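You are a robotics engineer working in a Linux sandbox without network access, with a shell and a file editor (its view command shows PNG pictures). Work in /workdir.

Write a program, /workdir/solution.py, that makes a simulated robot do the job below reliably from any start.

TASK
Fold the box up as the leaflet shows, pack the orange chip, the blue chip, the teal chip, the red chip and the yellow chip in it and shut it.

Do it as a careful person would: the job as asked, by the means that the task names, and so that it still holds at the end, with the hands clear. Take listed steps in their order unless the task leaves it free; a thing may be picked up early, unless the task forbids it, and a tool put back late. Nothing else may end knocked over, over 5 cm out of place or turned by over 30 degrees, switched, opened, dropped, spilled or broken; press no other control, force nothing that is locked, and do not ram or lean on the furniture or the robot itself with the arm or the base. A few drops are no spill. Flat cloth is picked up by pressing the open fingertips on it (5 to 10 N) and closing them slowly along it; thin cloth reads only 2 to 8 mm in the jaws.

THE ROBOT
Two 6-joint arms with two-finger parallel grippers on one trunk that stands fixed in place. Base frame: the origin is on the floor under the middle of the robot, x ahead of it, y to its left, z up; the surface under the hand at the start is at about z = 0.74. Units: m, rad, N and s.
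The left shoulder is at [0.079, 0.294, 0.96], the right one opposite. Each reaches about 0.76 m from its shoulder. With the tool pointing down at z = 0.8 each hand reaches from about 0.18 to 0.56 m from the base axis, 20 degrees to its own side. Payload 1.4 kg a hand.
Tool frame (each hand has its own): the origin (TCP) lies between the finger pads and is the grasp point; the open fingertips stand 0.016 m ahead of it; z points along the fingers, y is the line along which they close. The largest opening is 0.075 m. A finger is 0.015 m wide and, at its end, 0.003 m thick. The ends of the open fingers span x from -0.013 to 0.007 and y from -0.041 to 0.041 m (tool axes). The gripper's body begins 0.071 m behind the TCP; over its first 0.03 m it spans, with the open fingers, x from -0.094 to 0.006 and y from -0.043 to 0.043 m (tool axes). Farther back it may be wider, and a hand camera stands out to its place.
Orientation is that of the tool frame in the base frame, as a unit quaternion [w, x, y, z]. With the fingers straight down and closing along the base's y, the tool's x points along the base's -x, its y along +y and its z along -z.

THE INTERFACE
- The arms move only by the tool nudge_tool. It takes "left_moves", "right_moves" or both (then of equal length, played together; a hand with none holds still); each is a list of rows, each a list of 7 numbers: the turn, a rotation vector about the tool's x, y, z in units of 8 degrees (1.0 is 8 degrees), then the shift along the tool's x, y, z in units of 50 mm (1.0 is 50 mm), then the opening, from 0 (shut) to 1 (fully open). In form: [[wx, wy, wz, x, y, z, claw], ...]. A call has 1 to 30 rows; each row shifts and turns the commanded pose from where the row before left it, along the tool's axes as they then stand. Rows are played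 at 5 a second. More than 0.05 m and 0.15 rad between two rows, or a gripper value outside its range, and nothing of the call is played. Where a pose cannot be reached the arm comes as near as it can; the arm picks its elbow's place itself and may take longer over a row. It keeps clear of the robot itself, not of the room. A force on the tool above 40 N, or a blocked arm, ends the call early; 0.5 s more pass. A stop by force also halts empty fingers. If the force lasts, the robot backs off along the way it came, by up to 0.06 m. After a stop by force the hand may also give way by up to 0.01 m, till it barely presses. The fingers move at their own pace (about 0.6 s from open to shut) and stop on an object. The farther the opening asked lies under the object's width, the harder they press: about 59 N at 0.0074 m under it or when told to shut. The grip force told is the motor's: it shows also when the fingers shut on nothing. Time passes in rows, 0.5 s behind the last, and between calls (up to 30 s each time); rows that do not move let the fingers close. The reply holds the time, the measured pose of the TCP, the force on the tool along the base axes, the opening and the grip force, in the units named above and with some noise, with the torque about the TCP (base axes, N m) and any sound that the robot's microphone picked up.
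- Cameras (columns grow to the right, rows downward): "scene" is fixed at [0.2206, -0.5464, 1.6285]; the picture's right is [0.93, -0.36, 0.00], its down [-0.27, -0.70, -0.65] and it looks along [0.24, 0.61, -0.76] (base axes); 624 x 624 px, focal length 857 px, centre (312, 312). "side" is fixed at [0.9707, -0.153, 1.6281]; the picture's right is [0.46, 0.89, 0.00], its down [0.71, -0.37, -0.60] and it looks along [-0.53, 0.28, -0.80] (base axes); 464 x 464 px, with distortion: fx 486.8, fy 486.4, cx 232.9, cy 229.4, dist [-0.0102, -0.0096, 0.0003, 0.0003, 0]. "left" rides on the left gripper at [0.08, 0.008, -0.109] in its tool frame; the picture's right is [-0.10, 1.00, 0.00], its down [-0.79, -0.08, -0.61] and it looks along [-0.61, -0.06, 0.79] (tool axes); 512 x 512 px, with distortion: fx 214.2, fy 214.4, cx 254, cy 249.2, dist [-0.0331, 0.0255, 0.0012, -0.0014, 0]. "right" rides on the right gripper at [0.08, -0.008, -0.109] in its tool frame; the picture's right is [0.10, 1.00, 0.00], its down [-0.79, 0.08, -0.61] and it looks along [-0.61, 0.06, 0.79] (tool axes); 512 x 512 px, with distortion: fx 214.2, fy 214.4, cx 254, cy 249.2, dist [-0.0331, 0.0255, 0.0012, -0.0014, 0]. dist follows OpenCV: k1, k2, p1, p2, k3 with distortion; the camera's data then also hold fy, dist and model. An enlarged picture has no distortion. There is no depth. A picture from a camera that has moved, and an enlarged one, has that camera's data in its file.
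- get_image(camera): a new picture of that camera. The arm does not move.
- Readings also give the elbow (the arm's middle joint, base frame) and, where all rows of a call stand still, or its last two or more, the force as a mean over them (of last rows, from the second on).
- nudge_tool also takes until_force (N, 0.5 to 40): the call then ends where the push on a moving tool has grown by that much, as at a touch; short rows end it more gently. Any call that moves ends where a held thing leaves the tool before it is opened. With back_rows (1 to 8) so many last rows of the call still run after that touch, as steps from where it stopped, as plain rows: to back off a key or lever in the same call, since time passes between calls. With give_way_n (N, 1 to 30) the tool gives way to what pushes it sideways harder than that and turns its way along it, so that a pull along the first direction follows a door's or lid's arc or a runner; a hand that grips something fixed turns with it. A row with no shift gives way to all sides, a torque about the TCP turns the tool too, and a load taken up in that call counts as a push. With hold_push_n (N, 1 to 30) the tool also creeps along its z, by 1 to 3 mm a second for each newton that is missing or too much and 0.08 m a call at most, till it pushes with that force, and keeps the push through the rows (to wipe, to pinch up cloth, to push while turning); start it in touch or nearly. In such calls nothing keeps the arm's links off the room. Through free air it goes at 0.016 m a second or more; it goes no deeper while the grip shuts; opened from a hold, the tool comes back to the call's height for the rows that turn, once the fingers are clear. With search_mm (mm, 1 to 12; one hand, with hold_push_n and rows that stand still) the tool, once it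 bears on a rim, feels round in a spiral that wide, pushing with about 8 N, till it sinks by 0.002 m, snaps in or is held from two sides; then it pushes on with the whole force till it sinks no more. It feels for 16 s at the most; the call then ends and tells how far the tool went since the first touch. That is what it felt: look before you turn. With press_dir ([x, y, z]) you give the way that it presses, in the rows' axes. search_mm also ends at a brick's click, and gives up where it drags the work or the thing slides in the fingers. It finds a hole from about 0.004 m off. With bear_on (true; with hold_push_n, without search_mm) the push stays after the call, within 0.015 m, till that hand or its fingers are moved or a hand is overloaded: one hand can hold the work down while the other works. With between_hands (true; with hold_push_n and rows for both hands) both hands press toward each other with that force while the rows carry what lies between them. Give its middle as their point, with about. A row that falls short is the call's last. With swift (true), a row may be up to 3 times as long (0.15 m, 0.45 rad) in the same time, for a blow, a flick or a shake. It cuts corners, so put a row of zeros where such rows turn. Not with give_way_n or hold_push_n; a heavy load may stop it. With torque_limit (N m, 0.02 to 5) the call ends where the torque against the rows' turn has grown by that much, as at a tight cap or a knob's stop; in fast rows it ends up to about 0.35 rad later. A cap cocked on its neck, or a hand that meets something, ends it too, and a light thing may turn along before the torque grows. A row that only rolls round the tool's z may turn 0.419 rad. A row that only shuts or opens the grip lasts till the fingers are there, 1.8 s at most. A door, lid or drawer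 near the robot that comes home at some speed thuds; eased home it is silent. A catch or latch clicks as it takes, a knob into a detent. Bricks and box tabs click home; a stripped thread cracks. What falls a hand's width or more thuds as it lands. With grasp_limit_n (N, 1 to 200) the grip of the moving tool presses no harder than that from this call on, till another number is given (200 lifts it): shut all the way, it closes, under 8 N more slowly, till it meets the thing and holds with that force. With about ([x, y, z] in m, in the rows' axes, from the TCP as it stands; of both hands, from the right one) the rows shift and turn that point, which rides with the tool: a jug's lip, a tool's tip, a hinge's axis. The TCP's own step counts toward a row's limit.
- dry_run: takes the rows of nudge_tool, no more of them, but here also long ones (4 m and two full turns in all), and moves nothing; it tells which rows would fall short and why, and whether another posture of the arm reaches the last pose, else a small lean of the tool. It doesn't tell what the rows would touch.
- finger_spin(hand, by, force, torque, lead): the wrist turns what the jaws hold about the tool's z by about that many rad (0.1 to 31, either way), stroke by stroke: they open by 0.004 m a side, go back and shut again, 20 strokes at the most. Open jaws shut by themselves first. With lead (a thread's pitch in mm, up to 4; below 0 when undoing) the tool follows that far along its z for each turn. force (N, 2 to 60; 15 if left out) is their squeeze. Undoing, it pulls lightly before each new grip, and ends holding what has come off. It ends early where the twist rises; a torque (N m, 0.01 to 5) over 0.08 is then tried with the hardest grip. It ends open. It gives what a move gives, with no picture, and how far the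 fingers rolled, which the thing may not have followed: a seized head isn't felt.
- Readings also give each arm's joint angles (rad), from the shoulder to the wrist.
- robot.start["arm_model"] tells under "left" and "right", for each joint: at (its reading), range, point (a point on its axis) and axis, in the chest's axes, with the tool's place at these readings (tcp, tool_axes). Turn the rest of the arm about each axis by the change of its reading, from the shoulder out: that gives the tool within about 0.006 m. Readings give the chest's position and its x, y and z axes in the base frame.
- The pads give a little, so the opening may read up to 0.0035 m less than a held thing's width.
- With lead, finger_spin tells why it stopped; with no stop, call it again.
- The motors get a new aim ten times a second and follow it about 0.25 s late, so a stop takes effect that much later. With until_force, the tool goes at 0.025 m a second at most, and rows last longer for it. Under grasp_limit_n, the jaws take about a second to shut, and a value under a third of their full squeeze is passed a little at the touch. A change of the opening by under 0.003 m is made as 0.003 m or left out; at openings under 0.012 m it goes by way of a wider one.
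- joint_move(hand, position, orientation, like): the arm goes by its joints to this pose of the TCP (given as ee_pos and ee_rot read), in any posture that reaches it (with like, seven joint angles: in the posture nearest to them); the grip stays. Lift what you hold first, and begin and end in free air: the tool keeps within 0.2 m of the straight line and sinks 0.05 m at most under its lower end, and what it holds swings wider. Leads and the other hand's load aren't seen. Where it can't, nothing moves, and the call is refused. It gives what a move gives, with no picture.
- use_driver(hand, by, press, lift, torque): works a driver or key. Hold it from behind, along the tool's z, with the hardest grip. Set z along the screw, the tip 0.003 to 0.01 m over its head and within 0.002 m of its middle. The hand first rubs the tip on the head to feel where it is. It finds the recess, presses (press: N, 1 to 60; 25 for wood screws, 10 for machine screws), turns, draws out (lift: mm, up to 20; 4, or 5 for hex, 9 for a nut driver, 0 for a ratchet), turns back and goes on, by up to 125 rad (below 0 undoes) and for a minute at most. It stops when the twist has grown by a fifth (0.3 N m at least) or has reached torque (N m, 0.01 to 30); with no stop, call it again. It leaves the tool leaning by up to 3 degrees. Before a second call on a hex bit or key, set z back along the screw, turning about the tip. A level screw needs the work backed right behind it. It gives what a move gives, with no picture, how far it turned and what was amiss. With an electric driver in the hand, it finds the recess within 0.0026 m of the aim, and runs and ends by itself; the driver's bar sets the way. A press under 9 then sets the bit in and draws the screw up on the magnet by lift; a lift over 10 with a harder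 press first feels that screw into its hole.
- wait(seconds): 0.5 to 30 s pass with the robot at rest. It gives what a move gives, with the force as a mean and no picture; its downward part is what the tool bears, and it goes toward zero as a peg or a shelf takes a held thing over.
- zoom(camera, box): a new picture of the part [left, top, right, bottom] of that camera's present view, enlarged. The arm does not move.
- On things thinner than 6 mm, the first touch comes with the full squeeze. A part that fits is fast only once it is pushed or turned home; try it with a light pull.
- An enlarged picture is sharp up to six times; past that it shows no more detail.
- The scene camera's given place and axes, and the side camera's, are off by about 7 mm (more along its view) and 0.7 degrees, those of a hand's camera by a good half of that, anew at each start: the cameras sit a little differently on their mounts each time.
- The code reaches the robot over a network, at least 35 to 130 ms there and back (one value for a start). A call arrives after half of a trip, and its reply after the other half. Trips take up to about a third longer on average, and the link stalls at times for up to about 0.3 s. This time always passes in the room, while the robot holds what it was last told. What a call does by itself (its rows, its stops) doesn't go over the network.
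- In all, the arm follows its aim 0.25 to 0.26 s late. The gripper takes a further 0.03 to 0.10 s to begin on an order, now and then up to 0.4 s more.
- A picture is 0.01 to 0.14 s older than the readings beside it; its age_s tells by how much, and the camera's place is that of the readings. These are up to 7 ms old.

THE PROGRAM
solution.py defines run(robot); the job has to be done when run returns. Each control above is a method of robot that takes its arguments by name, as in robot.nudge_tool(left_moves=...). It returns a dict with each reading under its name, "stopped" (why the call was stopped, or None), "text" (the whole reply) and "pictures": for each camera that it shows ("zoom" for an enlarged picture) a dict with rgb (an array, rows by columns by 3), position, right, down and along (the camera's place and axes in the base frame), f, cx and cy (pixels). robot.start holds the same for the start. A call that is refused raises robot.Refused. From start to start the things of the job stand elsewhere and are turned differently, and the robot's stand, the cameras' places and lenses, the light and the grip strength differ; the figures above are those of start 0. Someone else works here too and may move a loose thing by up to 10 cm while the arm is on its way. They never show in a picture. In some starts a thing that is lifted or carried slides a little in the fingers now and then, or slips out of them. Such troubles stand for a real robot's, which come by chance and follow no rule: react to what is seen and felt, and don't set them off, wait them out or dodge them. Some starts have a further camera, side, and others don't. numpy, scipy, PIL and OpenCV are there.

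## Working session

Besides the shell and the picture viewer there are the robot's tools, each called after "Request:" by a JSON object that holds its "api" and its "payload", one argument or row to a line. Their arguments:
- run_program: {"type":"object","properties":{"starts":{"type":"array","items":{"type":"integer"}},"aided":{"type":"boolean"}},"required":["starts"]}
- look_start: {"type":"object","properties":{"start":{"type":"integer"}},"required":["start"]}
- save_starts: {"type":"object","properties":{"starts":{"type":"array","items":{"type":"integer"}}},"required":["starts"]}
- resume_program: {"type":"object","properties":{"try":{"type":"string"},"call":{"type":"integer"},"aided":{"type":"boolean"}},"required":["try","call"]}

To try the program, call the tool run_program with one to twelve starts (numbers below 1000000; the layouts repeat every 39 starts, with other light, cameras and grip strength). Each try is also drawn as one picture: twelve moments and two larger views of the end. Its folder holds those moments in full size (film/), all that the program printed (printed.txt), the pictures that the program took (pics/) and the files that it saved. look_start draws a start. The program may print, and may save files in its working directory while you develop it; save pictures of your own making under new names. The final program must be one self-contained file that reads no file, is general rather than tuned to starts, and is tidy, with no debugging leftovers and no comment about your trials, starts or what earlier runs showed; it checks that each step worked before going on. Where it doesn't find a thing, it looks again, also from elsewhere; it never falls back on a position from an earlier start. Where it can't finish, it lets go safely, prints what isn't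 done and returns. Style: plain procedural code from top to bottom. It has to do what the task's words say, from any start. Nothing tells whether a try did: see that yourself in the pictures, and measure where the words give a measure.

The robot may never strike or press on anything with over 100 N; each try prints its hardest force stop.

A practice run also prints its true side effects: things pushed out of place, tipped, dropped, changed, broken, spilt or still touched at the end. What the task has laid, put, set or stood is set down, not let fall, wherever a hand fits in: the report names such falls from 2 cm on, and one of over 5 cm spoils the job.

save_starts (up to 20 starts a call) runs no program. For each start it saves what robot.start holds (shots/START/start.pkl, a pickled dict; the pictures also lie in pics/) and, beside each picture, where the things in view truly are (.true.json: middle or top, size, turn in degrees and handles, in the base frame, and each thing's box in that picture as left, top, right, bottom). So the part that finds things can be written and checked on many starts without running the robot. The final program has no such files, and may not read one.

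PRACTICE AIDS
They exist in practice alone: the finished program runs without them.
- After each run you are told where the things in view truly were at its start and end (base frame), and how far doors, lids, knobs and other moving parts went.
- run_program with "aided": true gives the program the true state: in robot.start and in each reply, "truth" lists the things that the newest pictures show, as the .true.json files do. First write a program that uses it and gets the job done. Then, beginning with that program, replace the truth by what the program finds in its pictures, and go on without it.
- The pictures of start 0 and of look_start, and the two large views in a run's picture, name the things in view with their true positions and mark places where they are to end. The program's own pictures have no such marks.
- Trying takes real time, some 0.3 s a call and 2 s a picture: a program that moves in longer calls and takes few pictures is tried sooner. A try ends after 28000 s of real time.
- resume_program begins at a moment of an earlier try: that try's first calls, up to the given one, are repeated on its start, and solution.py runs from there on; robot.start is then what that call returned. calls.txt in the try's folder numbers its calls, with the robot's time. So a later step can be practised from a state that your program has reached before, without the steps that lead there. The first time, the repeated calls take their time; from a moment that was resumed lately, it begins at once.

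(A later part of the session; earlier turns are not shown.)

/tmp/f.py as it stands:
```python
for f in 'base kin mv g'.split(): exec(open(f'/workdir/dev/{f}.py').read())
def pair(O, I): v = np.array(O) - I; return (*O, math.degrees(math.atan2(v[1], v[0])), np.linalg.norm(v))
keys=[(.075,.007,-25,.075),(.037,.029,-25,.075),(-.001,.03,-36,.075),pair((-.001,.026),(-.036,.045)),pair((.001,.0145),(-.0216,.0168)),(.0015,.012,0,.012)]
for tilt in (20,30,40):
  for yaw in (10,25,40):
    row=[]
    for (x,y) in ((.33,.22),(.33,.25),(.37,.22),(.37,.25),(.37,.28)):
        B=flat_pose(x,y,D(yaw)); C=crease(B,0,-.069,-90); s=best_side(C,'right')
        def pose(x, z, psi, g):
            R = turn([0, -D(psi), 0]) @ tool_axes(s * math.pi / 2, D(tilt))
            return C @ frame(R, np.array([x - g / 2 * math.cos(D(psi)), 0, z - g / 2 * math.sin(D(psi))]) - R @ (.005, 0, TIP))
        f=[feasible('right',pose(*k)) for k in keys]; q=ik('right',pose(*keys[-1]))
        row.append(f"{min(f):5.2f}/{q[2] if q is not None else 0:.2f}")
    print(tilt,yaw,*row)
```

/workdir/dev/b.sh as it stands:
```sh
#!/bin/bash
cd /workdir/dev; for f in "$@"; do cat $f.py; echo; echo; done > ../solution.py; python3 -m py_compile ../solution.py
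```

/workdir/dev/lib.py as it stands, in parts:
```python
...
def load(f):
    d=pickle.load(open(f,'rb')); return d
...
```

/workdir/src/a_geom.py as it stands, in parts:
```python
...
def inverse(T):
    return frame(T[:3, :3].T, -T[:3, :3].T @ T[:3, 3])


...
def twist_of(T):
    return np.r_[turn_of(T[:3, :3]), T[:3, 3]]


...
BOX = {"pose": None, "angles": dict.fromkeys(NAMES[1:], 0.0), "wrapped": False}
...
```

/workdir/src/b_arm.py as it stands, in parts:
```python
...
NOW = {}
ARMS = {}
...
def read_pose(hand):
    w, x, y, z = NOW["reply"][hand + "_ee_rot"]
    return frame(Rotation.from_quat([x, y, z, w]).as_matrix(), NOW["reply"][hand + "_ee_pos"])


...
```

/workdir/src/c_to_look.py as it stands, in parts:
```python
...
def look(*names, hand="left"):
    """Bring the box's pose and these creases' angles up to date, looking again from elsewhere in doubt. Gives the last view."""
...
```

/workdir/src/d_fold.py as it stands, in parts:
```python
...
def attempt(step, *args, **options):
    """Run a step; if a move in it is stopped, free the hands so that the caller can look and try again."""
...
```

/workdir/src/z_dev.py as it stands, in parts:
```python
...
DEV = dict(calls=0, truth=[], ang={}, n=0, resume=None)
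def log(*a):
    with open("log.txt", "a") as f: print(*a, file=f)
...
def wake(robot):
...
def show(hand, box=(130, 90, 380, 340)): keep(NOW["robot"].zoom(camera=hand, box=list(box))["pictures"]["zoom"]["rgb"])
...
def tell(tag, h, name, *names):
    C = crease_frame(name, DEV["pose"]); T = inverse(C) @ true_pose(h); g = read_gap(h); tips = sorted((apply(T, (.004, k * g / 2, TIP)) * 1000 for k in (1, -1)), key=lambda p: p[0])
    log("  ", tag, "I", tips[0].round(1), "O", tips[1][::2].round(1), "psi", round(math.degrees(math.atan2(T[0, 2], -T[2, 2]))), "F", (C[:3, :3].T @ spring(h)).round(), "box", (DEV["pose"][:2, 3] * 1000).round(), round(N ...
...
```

```bash
cd /workdir/src; cat c_see_box.py
```

```text
# ---------------------------------------------------------------- seeing the box

SLOTS = [np.array([(s * 34.7, -64.2), (s * 71.6, -64.2), (s * 71.6, -59.8), (s * 34.7, -59.8)][::-s]) / 1000 for s in (1, -1)]
TURNS = 12
# Where creases that hang on one another tend to end up.
WRAPPED = {"front wall": 89, "wall top": 84, "inner wall": 96, "right front ear": 90, "left front ear": 90, "right side": 89, "left side": 89}
GUESSES = [WRAPPED, {"front wall": 0, "wall top": 15, "inner wall": 0}, {"front wall": 0, "wall top": 45, "inner wall": 0},
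           {"front wall": 30, "wall top": 75, "inner wall": 5}, {"front wall": 55, "wall top": 75, "inner wall": 45},
           {"back wall": 35, "lid": 0}, {"back wall": 57, "lid": 54, "flap": 30}, {"back wall": 88, "lid": 70, "flap": 30},
           {"back wall": 88, "lid": 93, "flap": 86}]


def make_plan():
    """The flat blank as a picture at two pixels a mm, in which each panel has its number and the rest is -1."""
    plan = np.full((1000, 1000), -1, np.int16)
    for k, outline in [*enumerate(panel[3] for panel in PANELS.values()), *((-1, slot) for slot in SLOTS)]:
        cv2.fillPoly(plan, [np.int32((outline * 2000 + (500, 400)) * 16)], k, shift=4)
    return plan


def panel_at(points):
    return PLAN[tuple(np.clip(points[..., k] * 2000 + zero + 0.5, 0, 999).astype(int) for k, zero in ((1, 400), (0, 500)))]


def make_edges():
    """Points on both faces along all cut edges and creases: their panel, place, outward way, face and whether on a crease."""
    rows = []
    for k, (parent, _, _, outline) in enumerate(PANELS.values()):
        for ring in [outline] + SLOTS * (k == 0):
            for a, b in zip(ring, np.roll(ring, -1, 0)):
                out, count = unit((b[1] - a[1], a[0] - b[0])), int(np.linalg.norm(b - a) / 0.005 + 0.3)
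                for p in a + np.outer((np.arange(count) + 0.5) / max(count, 1), b - a):
                    beyond = panel_at(p + 0.001 * out)
                    crease = beyond >= 0 and NAMES[beyond] == parent
                    if beyond < 0 or crease:
                        rows += [(k, *(p - crease * face * 0.0012 * out), face * CARD / 2, *out, 0, face, crease) for face in (1, -1)]
    rows = np.array(rows)
    return dict(panel=rows[:, 0].astype(int), point=rows[:, 1:4], out=rows[:, 4:7], face=rows[:, 7], crease=rows[:, 8] > 0)


PLAN = make_plan()
EDGES = make_edges()


def hidden(points, eye, frames, own=-1):
    """Which points the box's panels, other than their own, hide from the eye."""
    local, eyes = ((p - frames[:, None, :3, 3]) @ frames[:, :3, :3] for p in (points, eye))
    t = local[..., 2] / (local[..., 2] - eyes[..., 2] + 1e-9)
    number = np.arange(len(NAMES))[:, None]
    crossed = panel_at(local[..., :2] + t[..., None] * (eyes - local)[..., :2]) == number
    return (crossed & (t > 0) & (t < 1) & (number != own)).any(0)


def edge_points(pose, angles, eye=None):
    """The box's edge points and their directions in the base frame, and which of them an eye at that place sees."""
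    frames, k = np.array(list(panel_frames(pose, angles).values())), EDGES["panel"]
    R = frames[k, :3, :3]
    points = np.einsum("nij,nj->ni", R, EDGES["point"]) + frames[k, :3, 3]
    along = np.einsum("nij,nj->ni", R, np.cross(UP, EDGES["out"]))
    if eye is None:
        return points, along
    ray = np.einsum("nji,nj->ni", R, eye - points)
    seen = (ray[:, 2] * EDGES["face"] > 0) | (np.sum(ray * EDGES["out"], 1) > 0)
    seen &= ~EDGES["crease"] | (np.array([0] + [angles[name] for name in NAMES[1:]])[k] > 45)
    seen &= points[:, 2] > TABLE - 0.003
    seen[seen] = ~hidden(points[seen], eye, frames, k[seen])
    return points, along, seen


def prepare(view):
    """Add to a view its gradients, and maps of how near each pixel lies to an edge of each direction, at three widths."""
    g = np.log(cv2.GaussianBlur(view["rgb"].astype(np.float32), (0, 0), 0.8) + 10)
    warm = g[..., 0] - g[..., 2]
    planes = np.dstack([g.mean(2), 0.8 * cv2.GaussianBlur(warm, (0, 0), 0.8)])
    gx, gy = (cv2.Sobel(planes, cv2.CV_32F, *order, scale=1 / 8) for order in ((1, 0), (0, 1)))
    xx, xy, yy = (gx * gx).sum(2), (gx * gy).sum(2), (gy * gy).sum(2)
    strength, way = np.sqrt(np.hypot(xx - yy, 2 * xy)), np.arctan2(2 * xy, xx - yy) / 2
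    v, u = np.indices(warm.shape, np.float32)
    ridge = np.all([strength >= cv2.remap(strength, u + s * np.cos(way), v + s * np.sin(way), cv2.INTER_LINEAR) for s in (1, -1)], 0)
    # The gripper is grey and shows below its fingertips.
    tips = project(view, apply(inverse(view["mount"]), [(0.006, s * OPEN / 2, TIP + 0.002) for s in (1, -1)]))
    free = cv2.erode(np.uint8((v < tips[:, 1].min()) | (warm > 0.33) | (warm < -0.55)), np.ones((7, 7)), borderValue=0) > 0
    faint = max(0.011, 1.9 * np.median(strength[free]))
    maps = np.zeros((3, TURNS, *warm.shape), np.float32)
    for k in range(TURNS):
        aligned = ridge & free & (np.cos(2 * (way - k * math.pi / TURNS)) > math.cos(D(34)))
        for least in (faint, 2.5 * faint):
            distance = cv2.distanceTransform(np.uint8(~(aligned & (strength > least))), cv2.DIST_L2, 5)
            for level, width in enumerate((5, 2.2, 1)):
                near = np.exp(-0.5 * np.minimum(distance / width, 5) ** 2)
                maps[level, k] += (near - 0.7 * cv2.blur(near, (31, 31)) - 0.15) * free / 2
    view.update(gradients=np.dstack([gx, gy]), free=free, faint=faint, maps=maps)
    return view


def pixels(view, points, along):
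    """Where points show in a view, and the direction across their edges there."""
    c = apply(inverse(view["pose"]), points)
    uv = project(view, c)
    t = project(view, c + 0.001 * along @ view["pose"][:3, :3]) - uv
    return uv, np.arctan2(t[..., 0], -t[..., 1])


def read_map(view, level, uv, across):
    rows, columns = view["free"].shape
    u, v = np.clip(uv[..., 0] + 0.5, 0, columns - 1).astype(int), np.clip(uv[..., 1] + 0.5, 0, rows - 1).astype(int)
    return view["maps"][level][np.round(across * TURNS / math.pi).astype(int) % TURNS, v, u]


def agreement(view, pose, angles, level, known=True):
    """How much of the box's edges, posed and folded like this, lies on edges of the picture."""
    points, along, seen = edge_points(pose, angles, view["pose"][:3, 3])
    weight = known * np.where(EDGES["crease"], 0.3, 1) / np.repeat(np.maximum(seen[::2] * 1 + seen[1::2], 1), 2)
    return read_map(view, level, *pixels(view, points[seen], along[seen])) @ weight[seen]


def search(view, points, along, pose, reach, spin, level=0, count=4):
    """The best few places for a rigid set of edge points, within reach and spin (degrees) of pose."""
    step = (0.006, 0.0025, 0.001)[level] * np.linalg.norm(pose[:3, 3] - view["pose"][:3, 3]) * 900 / view["f"]
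    middle, size = points.mean(0), np.linalg.norm(points - points.mean(0), axis=1).mean()
    shifts = np.arange(-math.ceil(reach / step), math.ceil(reach / step) + 1) * step
    grid = np.array([(x, y, 0) for x in shifts for y in shifts])
    spins = np.linspace(-D(spin), D(spin), 2 * math.ceil(D(spin) * size / step) + 1)
    moves, scores = [hinge(middle, UP, a) for a in spins], []
    for T in moves:
        turned = apply(T, points)
        uv = project(view, np.float32(apply(inverse(view["pose"]), turned)) + np.float32(grid @ view["pose"][:3, :3])[:, None])
        if reach > 0.1:
            across = pixels(view, turned + grid[:, None], along @ T[:3, :3].T)[1]
        else:
            across = pixels(view, turned, along @ T[:3, :3].T)[1]
        scores.append(read_map(view, level, uv, across).sum(1))
    scores = np.reshape(scores, (len(spins), len(shifts), len(shifts)))
    peaks = np.flatnonzero(scores == maximum_filter(scores, 5))
    return [shifted(moves[k // len(grid)], grid[k % len(grid)]) @ pose for k in peaks[np.argsort(-scores.flat[peaks])[:count]]]


def known_edges(creases):
    """Which edge points do not hang on any of these creases."""
    def hangs(name):
        return name is not None and (name in creases or hangs(PANELS[name][0]))

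    return np.array([not hangs(name) for name in NAMES])[EDGES["panel"]]


def place_box(view, pose, angles, reach, spin, known):
    """The box's best pose within reach and spin of this one, by its known edge points."""
    def best(pose, reach, spin, level, count):
        points, along, seen = edge_points(pose, angles, view["pose"][:3, 3])
        use = np.flatnonzero(seen & known)[::(5, 2, 1)[level]]
        return search(view, points[use], along[use], pose, reach, spin, level, count)

    poses = [best(pose, 0.007, 2.5, 1, 1)[0] for pose in best(pose, reach, spin, 0, 4 if reach < 0.05 else 10)]
    return max(poses, key=lambda pose: agreement(view, pose, angles, 1, known))


def refine(view, pose, angles, known, loose={}, camera=(D(0.1), 0.0006), widths=(3, 2, 1.5, 1.5)):
    """Fit the camera, the box's pose and the loose creases (name: spread in degrees) to the nearest edges of the picture.

    Gives the view with its camera refitted, the pose, the angles, the share of edge points that fit and the fit's information.
    """
    spread = np.r_[np.repeat(camera, 3), [0.02, 0.02, 0.2] if camera[1] < 0.01 else [1e-6] * 3, list(loose.values())]

    def state(x):
        x = x * spread
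        return (dict(view, pose=view["pose"] @ twist(x[:6])), pose @ flat_pose(*x[6:9], z=0),
                {**angles, **{name: angles[name] + d for name, d in zip(loose, x[9:])}})

    def where(x):
        moved, *box = state(x)
        return pixels(moved, *(part[seen] for part in edge_points(*box)))

    x = np.zeros(len(spread))
    for width in widths:
        moved, *box = state(x)
        points, along, seen = edge_points(*box, moved["pose"][:3, 3])
        uv = np.clip(pixels(moved, points, along)[0] + 0.5, 0, np.array(view["free"].shape[::-1]) - 1).astype(int)
        seen &= known & view["free"][uv[:, 1], uv[:, 0]]
        if seen.sum() < 60:
            return dict(view=view, pose=pose, angles=angles, share=0)
        uv, across = where(x)
        n = np.c_[np.cos(across), np.sin(across)]
        steps = np.linspace(-width - 1, width + 1, 25)
        line = np.float32(uv[:, None] + steps[:, None] * n[:, None])
        g = cv2.remap(view["gradients"], line[..., 0], line[..., 1], cv2.INTER_LINEAR)
        r = np.linalg.norm(g[..., :2] * n[:, None, :1] + g[..., 2:] * n[:, None, 1:], axis=2)
        peak = (r[:, 1:-1] >= r[:, :-2]) & (r[:, 1:-1] > r[:, 2:]) & (r[:, 1:-1] > view["faint"])
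        worth = peak * np.minimum(r[:, 1:-1] / view["faint"], 3) * np.exp(-0.5 * (steps[1:-1] / width * 1.5) ** 2)
        offset, found = steps[1:-1][worth.argmax(1)], worth.max(1) > 0
        J = np.array([np.sum((where(x + 1e-3 * d)[0] - uv) * n, 1) * 1e3 for d in np.eye(len(x))]).T
        dx = np.zeros(len(x))
        for scale in (width, width / 2, width / 2.5):
            weight = found / (1 + ((offset - J @ dx) / scale) ** 2) ** 2 / (2.5 * scale) ** 2
            information = J.T @ (J * weight[:, None]) + np.eye(len(x))
            dx = np.linalg.solve(information, J.T @ (weight * offset) - x)
        x = x + dx
    moved, pose, angles = state(x)
    return dict(view=moved, pose=pose, angles=angles, share=np.mean(found & (abs(offset - J @ dx) < 1)),
                information=information / np.outer(spread, spread))


def fit_blank(view, pose, reach, spin):
    """Fit the camera, which may be degrees off, to the flat blank somewhere near pose; None if the blank does not show."""
    flat, known = dict.fromkeys(NAMES[1:], 0), known_edges([])
    points, along, seen = edge_points(pose, flat, view["pose"][:3, 3])
    use = np.flatnonzero(seen & (EDGES["face"] > 0))[::3]
    for tilt in ((0, 0), (1, 0), (-1, 0), (0, 1), (0, -1)):
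        tilted = dict(view, pose=view["pose"] @ frame(turn(D(4) * np.array([*tilt, 0]))))
        fits = [refine(tilted, place, flat, known, camera=(0.07, 0.02), widths=(16, 12, 9, 6, 4))
                for place in search(tilted, points[use], along[use], pose, reach, spin, count=3 if spin < 90 else 10)]
        fit = max(fits, key=lambda fit: agreement(fit["view"], fit["pose"], flat, 1))
        fit = refine(fit["view"], fit["pose"], flat, known, camera=(0.03, 0.01), widths=(4, 3, 2, 1.5, 1.5))
        if fit["share"] > 0.7 and agreement(fit["view"], fit["pose"], flat, 1) > 60:
            return fit
    return None


def worth(fits, angles, levels=(1, 2)):
    return sum(agreement(fit["view"], fit["pose"], angles, level) for fit in fits for level in levels)


def scan(fits, angles, name, span, step, levels):
    """The angles with this crease at its best within span of where it is; a change has to earn a little."""
    choices = [{**angles, name: angles[name] + change} for change in np.arange(-span, span + 1, step)
               if change == 0 or angles[name] + change > -3 or name == "flap"]
    return max(choices, key=lambda choice: worth(fits, choice, levels) - 0.05 * abs(choice[name] - angles[name]))


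def loose_creases(names):
    """The creases, besides these, that are bent and not locked in the front wall."""
    return [name for name, angle in BOX["angles"].items() if angle > 3 and name not in names and not (BOX["wrapped"] and name in WRAPPED)]


def fit_box(view, names):
    """Find the box in a view by all of it that does not hang on the named creases; None if it does not show there."""
    known, bent = known_edges(names), loose_creases(names)
    fits = []
    for reach, spin, least in ((0.03, 12, 0.6), (0.14, 40, 0.48), (0.25, 180, 0.6)):
        fit = dict(view=view, pose=place_box(view, BOX["pose"], BOX["angles"], reach, spin, known))
        angles = BOX["angles"]
        for name in bent:
            angles = scan([fit], angles, name, 14, 2, [1])
        fits.append(refine(view, fit["pose"], angles, known, dict.fromkeys(bent, 3)))
        fit = max(fits, key=lambda fit: agreement(fit["view"], fit["pose"], fit["angles"], 1, known))
        if fit["share"] > least:
            return fit
    return None


def fit_creases(fits, names):
    """The named creases' angles by all these views, as a last fit, and by how much that beats any other reading."""
    angles = fits[-1]["angles"]
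    if len(names) == 1:
        # A crease that was bent further seldom stands lower than before, and never stays far past square.
        choices = [{**angles, names[0]: a} for a in range(-2, 112, 1 if names[0] == "back wall" else 2)]
        worths = np.array([worth(fits, choice) - 0.5 * np.clip(angles[names[0]] - 8 - choice[names[0]], 0, 16)
                           - max(0, choice[names[0]] - 96) for choice in choices])
    else:
        choices = [angles] + [{**angles, **guess} for guess in GUESSES if names[0] in guess]
        for span, step, levels in ((18, 3, (0, 1)), (6, 1.5, (1, 2))):
            for name in names:
                choices = [scan(fits, choice, name, span, step, levels) for choice in choices]
        worths = np.array([worth(fits, choice) for choice in choices])
    best = choices[worths.argmax()]
    others = [w for w, choice in zip(worths, choices) if abs(choice[names[0]] - best[names[0]]) > 9]
    fit = refine(fits[-1]["view"], fits[-1]["pose"], best, known_edges([]), dict.fromkeys(names, 1.5), widths=(2, 1.5))
    return fit, worths.max() - max(others, default=0)
```

```bash
cd /workdir/src; tail -n 20 x1.py x2.py x3.py; cat b.sh; ls ../runs/109_start54/state_* | tr '\n' ' ' | sed 's#../runs/109_start54/##g'; sed -n '455,472p' ../runs/109_start54/calls.txt | cut -c1-220; cat ../dev/p.sh ../dev/vm.py
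```

```text
==> x1.py <==
_move = move
def move(hand, *a, **k):
    try: return _move(hand, *a, **k)
    finally:
        f = sys._getframe(1)
        if f.f_code.co_name in ("lower_lid", "tuck_flap", "push", "press", "settle") and DEV.get("peek", 1):
            g = f if f.f_code.co_name in ("lower_lid", "tuck_flap") else f.f_back
            n = g.f_lineno - g.f_code.co_firstlineno
            if g.f_code.co_name == "tuck_flap" and n > DEV.get("t", 15) or g.f_code.co_name == "lower_lid" and n > DEV.get("from", 12):
                peek(g.f_code.co_name[0] + str(n), names=("back wall", "lid", "flap"), cams=("side",))
                G = inverse(DEV["pose"]) @ DEV["gauge"]
                log("          presser", *[(1000 * apply(G @ true_pose(h), p))[1:].round(1) for h, p in (("left", PRESSER), ("left", BRACE), ("right", PUSHER))])
def run(robot):
    wake(robot); DEV["step"] = DEV["resume"]
    attempt(close_lid); wait(5); peek("end")

==> x2.py <==
def run(robot):
    wake(robot); DEV["step"] = DEV["resume"]; DEV["peek"] = 0
    g = globals(); real = tuck_flap
    def fail(deeper):
        move("left", [on_lid(90, 74)] * 3); wait(3); raise Blocked("test")
    g["tuck_flap"] = fail
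    attempt(close_lid); g["tuck_flap"] = real
    park("left"); BOX["angles"].update(GUESSES[-1]); look("back wall", "lid", "flap", hand="right")
    DEV.update(peek=1, t=20)
    BOX["pose"] = BOX["pose"] @ flat_pose(0.003, -0.004, D(3), 0); ARMS["right"]["level"] += 0.003
    attempt(close_lid); peek("end")

==> x3.py <==
_move = move
def move(hand, *a, **k):
    try: return _move(hand, *a, **k)
    finally:
        f = sys._getframe(1)
        peek(f.f_code.co_name[:5] + str(f.f_lineno - f.f_code.co_firstlineno), names=("right side", "right front ear", "front wall"), cams=("side", "scene"))
def run(robot):
    wake(robot); DEV["step"] = DEV["resume"]; angle = BOX["angles"]["right front ear"]; peek("start", names=("right side", "right front ear", "front wall"))
    attempt(sweep_ear, "right front ear", 98, [(min(angle - 35, 20), 0.03), (90, 0.024), (140, 0.03)], 12)
#!/bin/bash
cd /workdir/src; for f in "$@"; do cat ${f}*.py; echo; echo; done > ../solution.py; python3 -m py_compile ../solution.py
state_0000.pkl state_0098.pkl state_0102.pkl state_0112.pkl state_0122.pkl state_0132.pkl state_0144.pkl state_0159.pkl state_0169.pkl state_0178.pkl state_0188.pkl state_0199.pkl state_0211.pkl state_0223.pkl state_0242.pkl state_0255.pkl state_0267.pkl state_0282.pkl state_0295.pkl state_0305.pkl state_0318.pkl state_0331.pkl state_0344.pkl state_0356.pkl state_0365.pkl state_0374.pkl state_0385.pkl state_0400.pkl state_0410.pkl state_0424.pkl state_0434.pkl state_0447.pkl state_0457.pkl state_0471.pkl state_0481.pkl state_0493.pkl state_0507.pkl state_0517.pkl state_0528.pkl state_0542.pkl state_0552.pkl state_0566.pkl state_0578.pkl state_0592.pkl state_0602.pkl state_0612.pkl state_0623.pkl state_0634.pkl state_0644.pkl state_0656.pkl state_0673.pkl state_0685.pkl 455 911.1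 s dry_run
456 915.0 s nudge_tool
457 915.1 s zoom
458 919.2 s nudge_tool
459 920.5 s nudge_tool
460 921.5 s nudge_tool
461 923.0 s nudge_tool
462 924.0 s nudge_tool
463 924.9 s nudge_tool
464 926.9 s nudge_tool
465 929.6 s nudge_tool
466 932.0 s nudge_tool
467 947.6 s wait
468 950.5 s nudge_tool
469 950.6 s dry_run
470 954.5 s nudge_tool
471 954.6 s zoom
472 957.3 s nudge_tool
#!/bin/bash
cd /workdir/runs/$(ls /workdir/runs | tail -1); python3 - <<'P'
import re
t=open("log.txt").read().replace("\n          presser"," |")
t=re.sub(r" ([lr]) \[[^]]*\] \[[^]]*\]","",t); t=re.sub(r"\.\d?","",t); t=re.sub(r"(?m)^#.*\n","",t); print(re.sub(r" +"," ",t)[:3500])
P
import sys,pickle,cv2,numpy as np
# vm.py cols size files... -> /tmp/m.png montage of dumped views
cols,size=int(sys.argv[1]),int(sys.argv[2]); ims=[]
for f in sys.argv[3:]:
    d=pickle.load(open(f,'rb')); im=cv2.resize(d['view']['rgb'],(size,size),interpolation=cv2.INTER_AREA); cv2.putText(im,f.split('start')[-1].replace('/views/',':')[:-4],(2,14),0,.5,(255,255,0),1); ims.append(im)
ims+=[ims[0]*0]*(-len(ims)%cols)
cv2.imwrite('/tmp/m.png',np.vstack([np.hstack(ims[i:i+cols]) for i in range(0,len(ims),cols)])[...,::-1])
```

```bash
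cd /workdir/src; cat > x1.py <<'E'
_move = move
def move(hand, *a, **k):
    try: return _move(hand, *a, **k)
    finally:
        f = sys._getframe(1)
        if f.f_code.co_name in ("land", "roll_up", "unhand") and DEV.get("peek", 1):
            tag = f.f_code.co_name[:4] + str(f.f_lineno - f.f_code.co_firstlineno)
            if DEV.get("pics"):
                p = NOW["robot"].start["pictures"]["scene"]; cam = "side" if "side" in NOW["robot"].start["pictures"] else "scene"; p = NOW["robot"].start["pictures"][cam]
                show("left", (150, 150, 360, 360))
            tell(tag, "left", "wall top", "inner wall", "front wall")
def run(robot):
    wake(robot); DEV["step"] = DEV["resume"]
    for k in range(2):
        DEV["pics"] = k == 0
        log("est", BOX["angles"]["wall top"]); attempt(roll_up, "wall top", 0.0483, 135, 2); look("wall top")
E
./b.sh a_ b_ c_ d_ e_ z_ x1
```

```text
(no output)
```

Request:
{"api": "resume_program", "payload": {
  "try": "109_start54",
  "call": 457,
  "aided": true
}}

```text
start 54: the program ran to its end; ended at 962 s after 34 calls; force stops 1, the hardest at 42 N; side effects: none; picture: runs/110_start54/film.png
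truly, at the start (base frame, m): box middle [0.363, 0.152, 0.741], turned -73.0 degrees; orange chip middle [0.393, -0.148, 0.757], turned -90.0 degrees; box inside top [0.365, 0.153, 0.743], turned -73.0 degrees; blue chip middle [0.432, -0.24, 0.757], turned -95.0 degrees; teal chip middle [0.48, -0.152, 0.757], turned -93.0 degrees; red chip middle [0.519, -0.245, 0.757], turned -89.0 degrees; yellow chip middle [0.568, -0.157, 0.757], turned -96.0 degrees; chip board middle [0.478, -0.197, 0.744], turned -93.0 degrees; box wall top middle [0.251, 0.118, 0.741], turned to -0.0 degrees (shut 90.0, open 0.0); box front wall middle [0.275, 0.126, 0.741], turned to -0.0 degrees (shut 90.0, open 0.0); box inner wall middle [0.226, 0.111, 0.741], turned to 0.0 degrees (shut 90.0, open 0.0); box right front ear middle [0.307, 0.011, 0.741], turned to -0.0 degrees (shut 90.0, open 0.0); box right side middle [0.398, 0.038, 0.741], turned to 0.0 degrees (shut 90.0, open 0.0); box left front ear middle [0.239, 0.239, 0.741], turned to -0.0 degrees (shut 90.0, open 0.0); yellow cloth middle [0.511, -0.359, 0.757], its own corners [[0.499, -0.377, 0.754], [0.387, -0.355, 0.749], [0.551, -0.299, 0.741], [0.626, -0.405, 0.741]], 28% lying open; box left side middle [0.329, 0.266, 0.741], turned to 0.0 degrees (shut 90.0, open 0.0)
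truly, at the end (base frame, m): box middle [0.402, 0.313, 0.742], turned 17.0 degrees; orange chip middle [0.393, -0.148, 0.757], turned -90.0 degrees; box inside top [0.402, 0.314, 0.743], turned 17.0 degrees; blue chip middle [0.432, -0.24, 0.757], turned -95.0 degrees; teal chip middle [0.48, -0.152, 0.757], turned -93.0 degrees; red chip middle [0.519, -0.245, 0.757], turned -89.0 degrees; yellow chip middle [0.568, -0.157, 0.757], turned -96.0 degrees; box right front ear middle [0.491, 0.268, 0.768], turned to 83.7 degrees (shut 90.0, open 0.0); box right side middle [0.498, 0.342, 0.764], turned to 82.2 degrees (shut 90.0, open 0.0); box right back ear middle [0.454, 0.4, 0.767], turned to 83.9 degrees (shut 90.0, open 0.0); box left front ear middle [0.354, 0.224, 0.768], turned to 79.5 degrees (shut 90.0, open 0.0); box left back ear middle [0.31, 0.358, 0.768], turned to 80.0 degrees (shut 90.0, open 0.0); box left side middle [0.307, 0.284, 0.764], turned to 81.0 degrees (shut 90.0, open 0.0); box front wall middle [0.429, 0.225, 0.742], turned to 0.3 degrees (shut 90.0, open 0.0); box back wall middle [0.376, 0.401, 0.741], turned to -0.0 degrees (shut 90.0, open 0.0); box wall top middle [0.437, 0.2, 0.743], turned to 16.1 degrees (shut 90.0, open 0.0)
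truly, parts that move: box wall top turns from 90 (shut) to 0 (open) degrees: -0 at the start, -0 to 51.5 on the way, 16.1 at the end; box front wall turns from 90 (shut) to 0 (open) degrees: -0 at the start, -0.3 to 6.5 on the way, 0.3 at the end; box inner wall turns from 90 (shut) to 0 (open) degrees: 0 at the start, -0.9 to 13.6 on the way, -0 at the end; box right front ear turns from 90 (shut) to 0 (open) degrees: -0 at the start, -7.7 to 140.3 on the way, 83.7 at the end; box right side turns from 90 (shut) to 0 (open) degrees: 0 at the start, 0 to 138.1 on the way, 82.2 at the end; box left front ear turns from 90 (shut) to 0 (open) degrees: -0 at the start, -6.1 to 135.6 on the way, 79.5 at the end; box left side turns from 90 (shut) to 0 (open) degrees: 0 at the start, 0 to 137.4 on the way, 81 at the end; box left back ear turns from 90 (shut) to 0 (open) degrees: 0 at the start, -6.1 to 136.3 on the way, 80 at the end
```

```bash
cd /workdir/runs; d=$(ls | tail -1); echo $d; cut -c1-200 $d/log.txt; ls $d
```

```text
110_start54
resume dt 0.10000000000002274
est 31.885231055322024
   land4 I [  0.8 -21.4  29.8] O [75.6 34.9] psi 4 F [ 2. -2. 22.] box [396. 294.] 1 G 0 g75.0 22.5 1.4 0.1 
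   land6 I [ -3.  -19.5   2.2] O [71.7  8.4] psi 5 F [ 4. -4. 19.] box [396. 294.] 1 G 0 g75.0 22.5 1.4 0.1 
   land11 I [ -3.  -19.5   2.1] O [71.7  8.3] psi 5 F [ 4. -4. 19.] box [396. 294.] 1 G 0 g75.0 22.5 1.4 0.1 
   land11 I [ -3.  -19.5   2. ] O [71.7  8.2] psi 5 F [ 5. -4. 19.] box [396. 294.] 1 G 0 g75.0 22.5 1.4 0.1 
   roll19 I [ -0.9 -20.   -0.4] O [62.8  4.7] psi 5 F [ 6. -5. 15.] box [396. 294.] 0 G 0 g63.9 22.5 1.4 0.1 
   roll34 I [  5.  -31.7   2.6] O [34.7 27.9] psi 40 F [12. -7. 12.] box [389. 313.] 27 G 0 g39.1 22.2 0.4 0.4 
   roll47 I [  6.1 -31.6  -1. ] O [18.5 10.6] psi 43 F [20. -6.  5.] box [397. 312.] 21 G 0 g17.0 19.6 0.3 0.1 
   unha3 I [ 11.5 -17.5  94.1] O [ 85.9 103.5] psi 7 F [ 0.  2. 10.] box [399. 314.] -2 G 0 g75.0 16.1 -0.0 0.0 
L 479 r+(wt20/16 mv9,19)
# 479 [0.391 0.316] 17 wt=20 rs=82 rfe=84 rbe=84 ls=82 lfe=79 lbe=80 | true wt=16 rfe=84 rs=82 lfe=80 ls=81 lbe=80 rbe=84
est 20.1374618338575
   land4 I [  4.5 -22.6  30.1] O [79.3 35.1] psi 4 F [ 3. -3. 20.] box [399. 314.] 2 G 0 g75.0 16.1 -0.0 0.0 
   land6 I [  0.5 -18.6  -3. ] O [75.2  3.4] psi 5 F [ 4. -4. 17.] box [399. 314.] 6 G 0 g75.0 16.1 -0.0 -0.1 
   land11 I [  0.6 -19.   -1.3] O [75.4  5.1] psi 5 F [ 4. -4. 20.] box [399. 314.] 8 G 0 g75.0 16.1 -0.0 -0.1 
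   land11 I [  0.6 -19.1  -0.8] O [75.3  5.6] psi 5 F [ 4. -4. 21.] box [399. 314.] 9 G 0 g75.0 16.1 -0.0 -0.1 
   roll19 I [  0.4 -18.7  -1. ] O [62.8  3.9] psi 4 F [ 5. -5. 19.] box [399. 312.] 11 G 0 g62.6 16.1 -0.0 -0.3 
   roll34 I [ -6.6 -22.3  -1.7] O [29.  25.8] psi 38 F [17. -5.  7.] box [400. 311.] 23 G 0 g45.0 16.1 -0.0 0.0 
   unha3 I [ -5.2 -12.4  88.2] O [69.2 97.6] psi 7 F [1. 2. 3.] box [402. 313.] -1 G 0 g75.0 16.1 -0.0 0.3 
L 491 r:Fals(wt20/16)
# 491 [0.394 0.314] 17 wt=20 rs=82 rfe=84 rbe=84 ls=82 lfe=79 lbe=79 | true wt=16 rfe=84 rs=82 lfe=80 ls=81 lbe=80 rbe=84
calls.txt
film
film.png
log.txt
pics
printed.txt
s01.png
s02.png
s03.png
s04.png
s05.png
s06.png
s07.png
s08.png
solution.py
state_0479.pkl
state_0491.pkl
views
```

```bash
cd /workdir/runs; grep -a -n "sync\|>\|BLOCKED" 109_start54/log.txt | cut -c1-330 | head -20; python3 - <<'P'
import pickle,glob,sys,numpy as np
sys.path.insert(0,'/workdir'); import solution as S
for f in sorted(glob.glob('109_start54/state_0[345]*.pkl')):
    s=pickle.load(open(f,'rb')); S.NOW.update(s['NOW']); a=s['ARMS']['left']
    print(f[-8:-4], (S.twist_of(S.inverse(a['aim'])@S.read_pose('left'))*[57,57,57,1e3,1e3,1e3]).round(1), np.degrees(a['bias']).round(1), round(a['level']*1e3,1))
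P
```

```text
16:   > 151 stopped in row 12 (left hand): the held thing left the tool; the commanded pose is now the measured one
17:   sync 156 left was off [-0.8  0.6 -0.3  1.4 -0.   2.6] 
32:   > 231 stopped in row 12 (left hand): the held thing left the tool; the commanded pose is now the measured one
33:   sync 236 left was off [ 0.5  0.3 -0.2  2.8  1.4  5.4] 
62:   > 392 stopped in row 8 (left hand): the held thing left the tool; the commanded pose is now the measured one
63:   BLOCKED roll_up row 2 (left):  42 N  [1128, 316]
64:   sync 396 left was off [-1.4 -0.2 -0.4  0.   8.5  8.8] 
116:   sync 687 right was off [-0.  -0.2 -0.1 -0.7  0.4  0.9] 
0305 [ 0.4 -0.3 -0.7 -0.8 -2.8 -0.4] [-0.1  0.3 -0.3 -0.2 -0.1 -0. ] -0.6
0318 [-0.5 -0.3  0.4 -2.8  3.2  1.6] [-0.1  0.  -0.  -0.5  0.1  0.1] 0.5
0331 [-0.5 -0.3  0.6 -3.1  0.7 -0.4] [-0.2 -0.1  0.1 -0.5  0.  -0.2] -0.2
0344 [ 0.3  0.   0.5 -1.6 -0.1  0.1] [-0.2 -0.   0.  -0.3 -0.1 -0.4] -0.2
0356 [ 0.3  0.1  0.7 -0.1 -0.9  0.2] [-0.3  0.2 -0.1 -0.4 -0.1 -0.6] -0.2
0365 [-0.6  0.2  0.5 -0.3  1.6  0.2] [-0.2  0.3 -0.2 -0.3  0.1 -0.4] 0.5
0374 [ 0.5 -0.   0.7 -0.7 -0.5  0.3] [-0.2  0.4 -0.1 -0.5 -0.1 -0.6] -1.0
0385 [-0.6  0.2 -0.4 -1.6  1.6  1.9] [-0.2  0.6 -0.4 -0.3 -0.2 -0.3] 1.5
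0400 [ 0.3 -0.  -0.8 -0.5 -0.6  1.6] [-0.1  0.5 -0.5 -0.3  0.  -0.4] 0.7
0410 [  2.4  -7.   -3.2   4.7  10.2 -11.1] [-0.1  0.3 -0.4 -0.3  0.1 -0.4] 0.7
0424 [  2.8  -6.8  -3.    3.9   8.4 -11. ] [ 0.2  0.7  0.3 -0.7  0.6 -0.6] -7.0
0434 [ 8.4  0.4 -1.8 -6.4  6.2 -7.7] [ 0.6  1.   0.7 -1.   0.9 -0.4] -7.0
0447 [  5.5   6.6  -2.  -15.4  -1.4 -22.8] [ 0.7  1.2  1.  -1.2  1.2 -0.6] -7.0
0457 [  2.6  -6.9  -2.6   3.6  10.2 -11.7] [ 0.7  1.4  1.2 -1.4  1.3 -0.7] -7.0
0471 [  2.8  -6.9  -2.5   3.1   9.8 -10.2] [ 0.7  1.5  1.4 -1.5  1.5 -0.8] -7.0
0481 [ 7.9  0.5 -2.2 -7.   9.  -8.9] [ 1.   1.6  1.5 -1.5  1.5 -0.6] -7.0
0493 [  5.3  -4.9  -3.2  -2.6  11.1 -13. ] [ 0.9  1.6  1.5 -1.6  1.6 -0.8] -7.0
0507 [  2.9  -6.9  -2.8   2.5   9.4 -10.4] [ 0.9  1.6  1.6 -1.6  1.6 -0.8] -7.0
0517 [ 7.9  0.5 -1.9 -8.5  8.5 -7.2] [ 1.1  1.7  1.6 -1.7  1.7 -0.7] -7.0
0528 [  5.7  -4.6  -3.2  -2.8  11.4 -15. ] [ 1.   1.7  1.7 -1.7  1.7 -0.7] -7.0
0542 [  5.5  -4.8  -3.2  -4.1  12.4 -13.8] [ 0.9  1.7  1.7 -1.7  1.7 -0.8] -7.0
0552 [ 8.1  0.2 -1.9 -6.4  6.8 -7.2] [ 1.2  1.7  1.7 -1.7  1.7 -0.8] -7.0
0566 [  5.2   6.8  -2.  -15.8  -0.2 -23.8] [ 1.1  1.7  1.7 -1.7  1.7 -0.8] -7.0
0578 [  2.6  -7.   -2.3   4.3  10.5 -11.6] [ 1.1  1.7  1.7 -1.7  1.7 -0.9] -5.5
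0592 [  3.   -7.   -2.7   5.5   9.1 -12.4] [ 0.9  1.7  1.7 -1.7  1.7 -1. ] -7.0
```

```bash
cd /workdir/runs; sed -n '386,411p' 109_start54/calls.txt | cut -c1-200; sed -n '60,68p' 109_start54/log.txt | cut -c1-200; python3 - <<'P'
import pickle,glob,sys,numpy as np
sys.path.insert(0,'/workdir'); import solution as S
for d in sorted(glob.glob('109_start*'))+sorted(glob.glob('099_start*')):
  out=[]
  for f in sorted(glob.glob(d+'/state_*.pkl'))[1:]:
    s=pickle.load(open(f,'rb')); S.NOW.update(s['NOW'])
    for h in ('left','right'):
        e=S.twist_of(S.inverse(s['ARMS'][h]['aim'])@S.read_pose(h))*[57,57,57,1e3,1e3,1e3]
        if np.linalg.norm(e[:3])>2.6 or np.linalg.norm(e[3:])>9: out.append(f"{f[-8:-4]}{h[0]}:{np.linalg.norm(e[:3]):.0f}/{np.linalg.norm(e[3:]):.0f}")
  print(d,out[:12],len(out))
P
```

```text
386 776.3 s nudge_tool
387 777.6 s nudge_tool
388 778.6 s nudge_tool
389 780.1 s nudge_tool
390 781.1 s nudge_tool
391 783.0 s nudge_tool
392 790.7 s nudge_tool
393 792.0 s nudge_tool
394 792.9 s nudge_tool
395 794.1 s nudge_tool
396 794.8 s joint_move
397 795.6 s nudge_tool
398 795.6 s dry_run
399 798.5 s nudge_tool
400 798.6 s zoom
401 801.7 s nudge_tool
402 803.1 s nudge_tool
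403 804.0 s nudge_tool
404 805.6 s nudge_tool
405 807.5 s nudge_tool
406 814.5 s nudge_tool
407 818.0 s nudge_tool
408 818.0 s dry_run
409 821.9 s nudge_tool
410 822.0 s zoom
411 826.0 s nudge_tool
L 385 r:Fals(wt10)
# 385 [0.41  0.275] 20 wt=10 rs=82 rfe=84 rbe=84 ls=82 lfe=81 lbe=79 | true wt=8 rfe=84 rs=82 lfe=80 ls=81 lbe=80 rbe=84
   > 392 stopped in row 8 (left hand): the held thing left the tool; the commanded pose is now the measured one
   BLOCKED roll_up row 2 (left):  42 N  [1128, 316]
   sync 396 left was off [-1.4 -0.2 -0.4  0.   8.5  8.8] 
L 400 r(wt18 mv7,4)
# 400 [0.416 0.281] 16 wt=18 rs=82 rfe=84 rbe=84 ls=82 lfe=80 lbe=80 | true wt=15 rfe=84 rs=82 lfe=80 ls=81 lbe=80 rbe=84
L 410 r:Fals(wt30/21 mv14,10)
# 410 [0.426 0.294] 12 wt=30 rs=82 rfe=84 rbe=83 ls=83 lfe=79 lbe=80 | true wt=21 rfe=83 rs=82 lfe=80 ls=81 lbe=80 rbe=84
109_start43 [] 0
109_start44 ['0143l:12/24'] 1
109_start45 [] 0
109_start47 [] 0
109_start48 [] 0
109_start51 [] 0
109_start52 [] 0
109_start54 ['0410l:8/16', '0424l:8/14', '0434l:9/12', '0447l:9/28', '0457l:8/16', '0471l:8/14', '0481l:8/14', '0493l:8/17', '0507l:8/14', '0517l:8/14', '0528l:8/19', '0542l:8/19'] 24
109_start55 [] 0
109_start56 [] 0
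109_start62 [] 0
109_start78 [] 0
099_start39 [] 0
099_start40 ['0404l:7/17', '0417l:7/13', '0428l:7/13', '0438l:7/12', '0448l:7/15', '0459l:7/14'] 6
099_start41 [] 0
099_start46 [] 0
099_start49 [] 0
099_start50 [] 0
099_start53 [] 0
099_start66 [] 0
```

```bash
cd /workdir/src; cat > x1.py <<'E'
def run(robot):
    wake(robot); DEV["step"] = DEV["resume"]; spy = NOW["robot"]; real = spy.r
    class R:
        Refused = real.Refused; start = real.start
        def __getattr__(self, k):
            def call(**kw):
                r = getattr(real, k)(**kw)
                if k == "nudge_tool": log("CALL", DEV["calls"], len(kw.get("left_moves", [])), {a: b for a, b in kw.items() if "moves" not in a}, "stopped", r["stopped"], [l for l in r["text"].split("\n") if not re.match(r"(right_|chest|truth|left_(ee|joint|elb|mom))", l)])
                return r
            return call
    spy.r = R(); _move = move
    def move2(hand, *a, **k):
        try: return _move(hand, *a, **k)
        finally: log("    off", (twist_of(inverse(ARMS["left"]["aim"]) @ read_pose("left")) * [57, 57, 57, 1e3, 1e3, 1e3]).round(1))
    globals()["move"] = move2
    attempt(roll_up, "wall top", 0.0483, 135, 2); look("wall top")
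E
./b.sh a_ b_ c_ d_ e_ z_ x1
```

```text
(no output)
```

Request:
{"api": "resume_program", "payload": {
  "try": "109_start54",
  "call": 400,
  "aided": true
}}

```text
start 54: the program ran to its end; ended at 821 s after 10 calls; force stops 1, the hardest at 42 N; side effects: none; picture: runs/111_start54/film.png
truly, at the start (base frame, m): box middle [0.363, 0.152, 0.741], turned -73.0 degrees; orange chip middle [0.393, -0.148, 0.757], turned -90.0 degrees; box inside top [0.365, 0.153, 0.743], turned -73.0 degrees; blue chip middle [0.432, -0.24, 0.757], turned -95.0 degrees; teal chip middle [0.48, -0.152, 0.757], turned -93.0 degrees; red chip middle [0.519, -0.245, 0.757], turned -89.0 degrees; yellow chip middle [0.568, -0.157, 0.757], turned -96.0 degrees; chip board middle [0.478, -0.197, 0.744], turned -93.0 degrees; box wall top middle [0.251, 0.118, 0.741], turned to -0.0 degrees (shut 90.0, open 0.0); box front wall middle [0.275, 0.126, 0.741], turned to -0.0 degrees (shut 90.0, open 0.0); box inner wall middle [0.226, 0.111, 0.741], turned to 0.0 degrees (shut 90.0, open 0.0); box right front ear middle [0.307, 0.011, 0.741], turned to -0.0 degrees (shut 90.0, open 0.0); box right side middle [0.398, 0.038, 0.741], turned to 0.0 degrees (shut 90.0, open 0.0); box left front ear middle [0.239, 0.239, 0.741], turned to -0.0 degrees (shut 90.0, open 0.0); yellow cloth middle [0.511, -0.359, 0.757], its own corners [[0.499, -0.377, 0.754], [0.387, -0.355, 0.749], [0.551, -0.299, 0.741], [0.626, -0.405, 0.741]], 28% lying open; box left side middle [0.329, 0.266, 0.741], turned to 0.0 degrees (shut 90.0, open 0.0)
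truly, at the end (base frame, m): box middle [0.437, 0.29, 0.742], turned 13.0 degrees; orange chip middle [0.393, -0.148, 0.757], turned -90.0 degrees; box inside top [0.437, 0.292, 0.743], turned 13.0 degrees; blue chip middle [0.432, -0.24, 0.757], turned -95.0 degrees; teal chip middle [0.48, -0.152, 0.757], turned -93.0 degrees; red chip middle [0.519, -0.245, 0.757], turned -89.0 degrees; yellow chip middle [0.568, -0.157, 0.757], turned -96.0 degrees; box left front ear middle [0.383, 0.205, 0.768], turned to 79.9 degrees (shut 90.0, open 0.0); box right front ear middle [0.523, 0.239, 0.768], turned to 83.6 degrees (shut 90.0, open 0.0); box left side middle [0.34, 0.267, 0.764], turned to 81.0 degrees (shut 90.0, open 0.0); box left back ear middle [0.348, 0.341, 0.768], turned to 80.4 degrees (shut 90.0, open 0.0); box right side middle [0.534, 0.313, 0.764], turned to 82.2 degrees (shut 90.0, open 0.0); box right back ear middle [0.494, 0.374, 0.767], turned to 84.3 degrees (shut 90.0, open 0.0); box front wall middle [0.458, 0.201, 0.742], turned to 0.6 degrees (shut 90.0, open 0.0); box wall top middle [0.464, 0.176, 0.743], turned to 19.9 degrees (shut 90.0, open 0.0); box inner wall middle [0.47, 0.153, 0.752], turned to 0.7 degrees (shut 90.0, open 0.0)
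truly, parts that move: box wall top turns from 90 (shut) to 0 (open) degrees: -0 at the start, -0 to 48.9 on the way, 19.9 at the end; box front wall turns from 90 (shut) to 0 (open) degrees: -0 at the start, -0.1 to 6.5 on the way, 0.6 at the end; box inner wall turns from 90 (shut) to 0 (open) degrees: 0 at the start, -0.8 to 13.1 on the way, 0.7 at the end; box right front ear turns from 90 (shut) to 0 (open) degrees: -0 at the start, -7.7 to 140.3 on the way, 83.6 at the end; box right side turns from 90 (shut) to 0 (open) degrees: 0 at the start, 0 to 138.1 on the way, 82.2 at the end; box left front ear turns from 90 (shut) to 0 (open) degrees: -0 at the start, -6.1 to 135.6 on the way, 79.9 at the end; box left side turns from 90 (shut) to 0 (open) degrees: 0 at the start, 0 to 137.4 on the way, 81 at the end; box left back ear turns from 90 (shut) to 0 (open) degrees: 0 at the start, -6.1 to 136.3 on the way, 80.4 at the end
```

```bash
cd /workdir/runs; d=$(ls | tail -1); echo $d; cut -c1-700 $d/log.txt
```

```text
111_start54
resume dt 0.10000000000002274
CALL 401 10 {} stopped None ['time: 801.2', 'left_contact_force: [-5.2, 2.1, -0.1]', 'left_finger_gap: 0.075', 'left_grip_force: 0.1', "left joints allow a turn about the tool's z of: [2.793, -1.396]", 'stops so far: 1, the hardest at 42 N']
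    off [ 0.9 -0.2  1.8 -0.1 -1.5 -0.6]
CALL 402 4 {} stopped None ['time: 802.5', 'left_contact_force: [0.4, 0.9, 1.1]', 'left_finger_gap: 0.075', 'left_grip_force: 0.1', "left joints allow a turn about the tool's z of: [2.793, -1.396]", 'stops so far: 1, the hardest at 42 N']
    off [ 0.3  0.8  0.6  2.3  0.8 -4.1]
CALL 403 2 {} stopped None ['time: 803.5', 'left_contact_force: [1.7, -0.7, -2.5]', 'left_finger_gap: 0.075', 'left_grip_force: 0.0', "left joints allow a turn about the tool's z of: [2.793, -1.396]", 'stops so far: 1, the hardest at 42 N']
    off [ 0.1  1.  -0.1  4.   0.1  1.1]
CALL 404 5 {} stopped None ['time: 805.1', 'left_contact_force: [-1.8, 1.5, 23.7]', 'left_finger_gap: 0.0747', 'left_grip_force: 0.1', "left joints allow a turn about the tool's z of: [2.793, -1.396]", 'stops so far: 1, the hardest at 42 N']
    off [ -0.9   2.7   0.3   8.8   4.4 -15.4]
CALL 405 5 {'grasp_limit_n': 6} stopped None ['time: 807.3', 'left_contact_force: [-0.5, -1.1, 23.3]', 'left_mean force: [-0.76, -0.67, 23.14]', 'left_finger_gap: 0.067', 'left_grip_force: 9.3', "left joints allow a turn about the tool's z of: [2.793, -1.396]", 'stops so far: 1, the hardest at 42 N']
    off [ -1.    2.4   0.2   7.8   4.1 -15.5]
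CALL 406 8 {'grasp_limit_n': 6} stopped None ['time: 814.2', 'left_contact_force: [-2.0, -3.0, 26.8]', 'left_finger_gap: 0.0496', 'left_grip_force: 1.4', "left joints allow a turn about the tool's z of: [2.443, -1.745]", 'stops so far: 1, the hardest at 42 N']
    off [  7.5   2.1  -3.8  -0.3 -33.  -13.2]
CALL 407 12 {'grasp_limit_n': 200} stopped None ['time: 817.2', 'left_contact_force: [1.2, 0.5, -1.3]', 'left_finger_gap: 0.075', 'left_grip_force: 0.2', "left joints allow a turn about the tool's z of: [2.793, -1.396]", 'stops so far: 1, the hardest at 42 N']
    off [ 0.8 -0.4  0.4 -3.6 -4.4  4.3]
CALL 409 17 {} stopped None ['time: 821.2', 'left_contact_force: [3.0, -0.2, 0.7]', 'left_mean force: [3.77, -0.79, 0.47]', 'left_finger_gap: 0.075', 'left_grip_force: 0.1', "left joints allow a turn about the tool's z of: [0.873, -3.316]", 'stops so far: 1, the hardest at 42 N']
    off [-0.3  0.3 -0.6  0.4  1.6  2.6]
L 410 r:Fals(wt28/20 mv15,7)
# 410 [0.428 0.291] 14 wt=28 rs=82 rfe=83 rbe=87 ls=82 lfe=79 lbe=80 | true wt=20 rfe=84 rs=82 lfe=80 ls=81 lbe=80 rbe=84
```

```bash
cd /workdir/runs; python3 - <<'P'
import pickle,glob,sys,numpy as np,math
sys.path.insert(0,'/workdir'); import solution as S
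for d in sorted(glob.glob('109_start*')):
  out=[]
  for f in sorted(glob.glob(d+'/views/*.pkl')):
    s=pickle.load(open(f,'rb')); v=s['view']
    if v['hand']=='right' and s['kind']=='look' and (s['names'] or len(out)<2):
        c=v['pose'][:3,3]; b=s['before']['pose'][:3,3]; T=v['pose']@S.inverse(v['mount'])
        out.append(f"{f[-8:-4]}:d{np.linalg.norm(c-b):.2f} el{math.degrees(math.asin((c-b)[2]/np.linalg.norm(c-b))):.0f} y{T[1,3]:.2f}")
  print(d,out[:4])
P
python3 ../dev/vm.py 3 400 109_start62/views/0577.pkl 109_start62/views/0645.pkl 109_start62/views/0641.pkl 109_start43/views/0437.pkl 109_start51/views/0904.pkl 109_start51/views/0736.pkl
```

```text
109_start43 ['0437:d0.38 el38 y0.07', '0825:d0.34 el43 y0.08', '0977:d0.35 el41 y0.08']
109_start44 ['0481:d0.38 el39 y0.07', '0772:d0.34 el43 y0.08', '0924:d0.33 el42 y0.10']
109_start45 ['0509:d0.38 el38 y0.08', '0798:d0.34 el43 y0.09', '0952:d0.35 el41 y0.09']
109_start47 ['0479:d0.38 el39 y0.07', '0533:d0.38 el39 y0.07', '0996:d0.33 el43 y0.09']
109_start48 ['0417:d0.38 el38 y0.07', '0778:d0.36 el42 y0.07', '0932:d0.35 el41 y0.08']
109_start51 ['0434:d0.38 el38 y0.08', '0736:d0.34 el43 y0.08', '0904:d0.32 el45 y0.12', '0914:d0.33 el46 y0.07']
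109_start52 ['0450:d0.38 el38 y0.08', '0835:d0.36 el42 y0.08', '0987:d0.35 el41 y0.09']
109_start54 []
109_start55 ['0417:d0.38 el39 y0.07', '0483:d0.38 el40 y0.07', '0486:d0.38 el41 y0.06', '0976:d0.33 el43 y0.09']
109_start56 ['0438:d0.38 el39 y0.07', '0719:d0.34 el43 y0.09', '0871:d0.33 el42 y0.09']
109_start62 ['0577:d0.43 el15 y0.07', '0645:d0.43 el16 y0.07', '0707:d0.43 el16 y0.07', '0765:d0.44 el15 y0.06']
109_start78 ['0456:d0.38 el38 y0.08', '0777:d0.34 el43 y0.09', '0949:d0.35 el41 y0.08']
```

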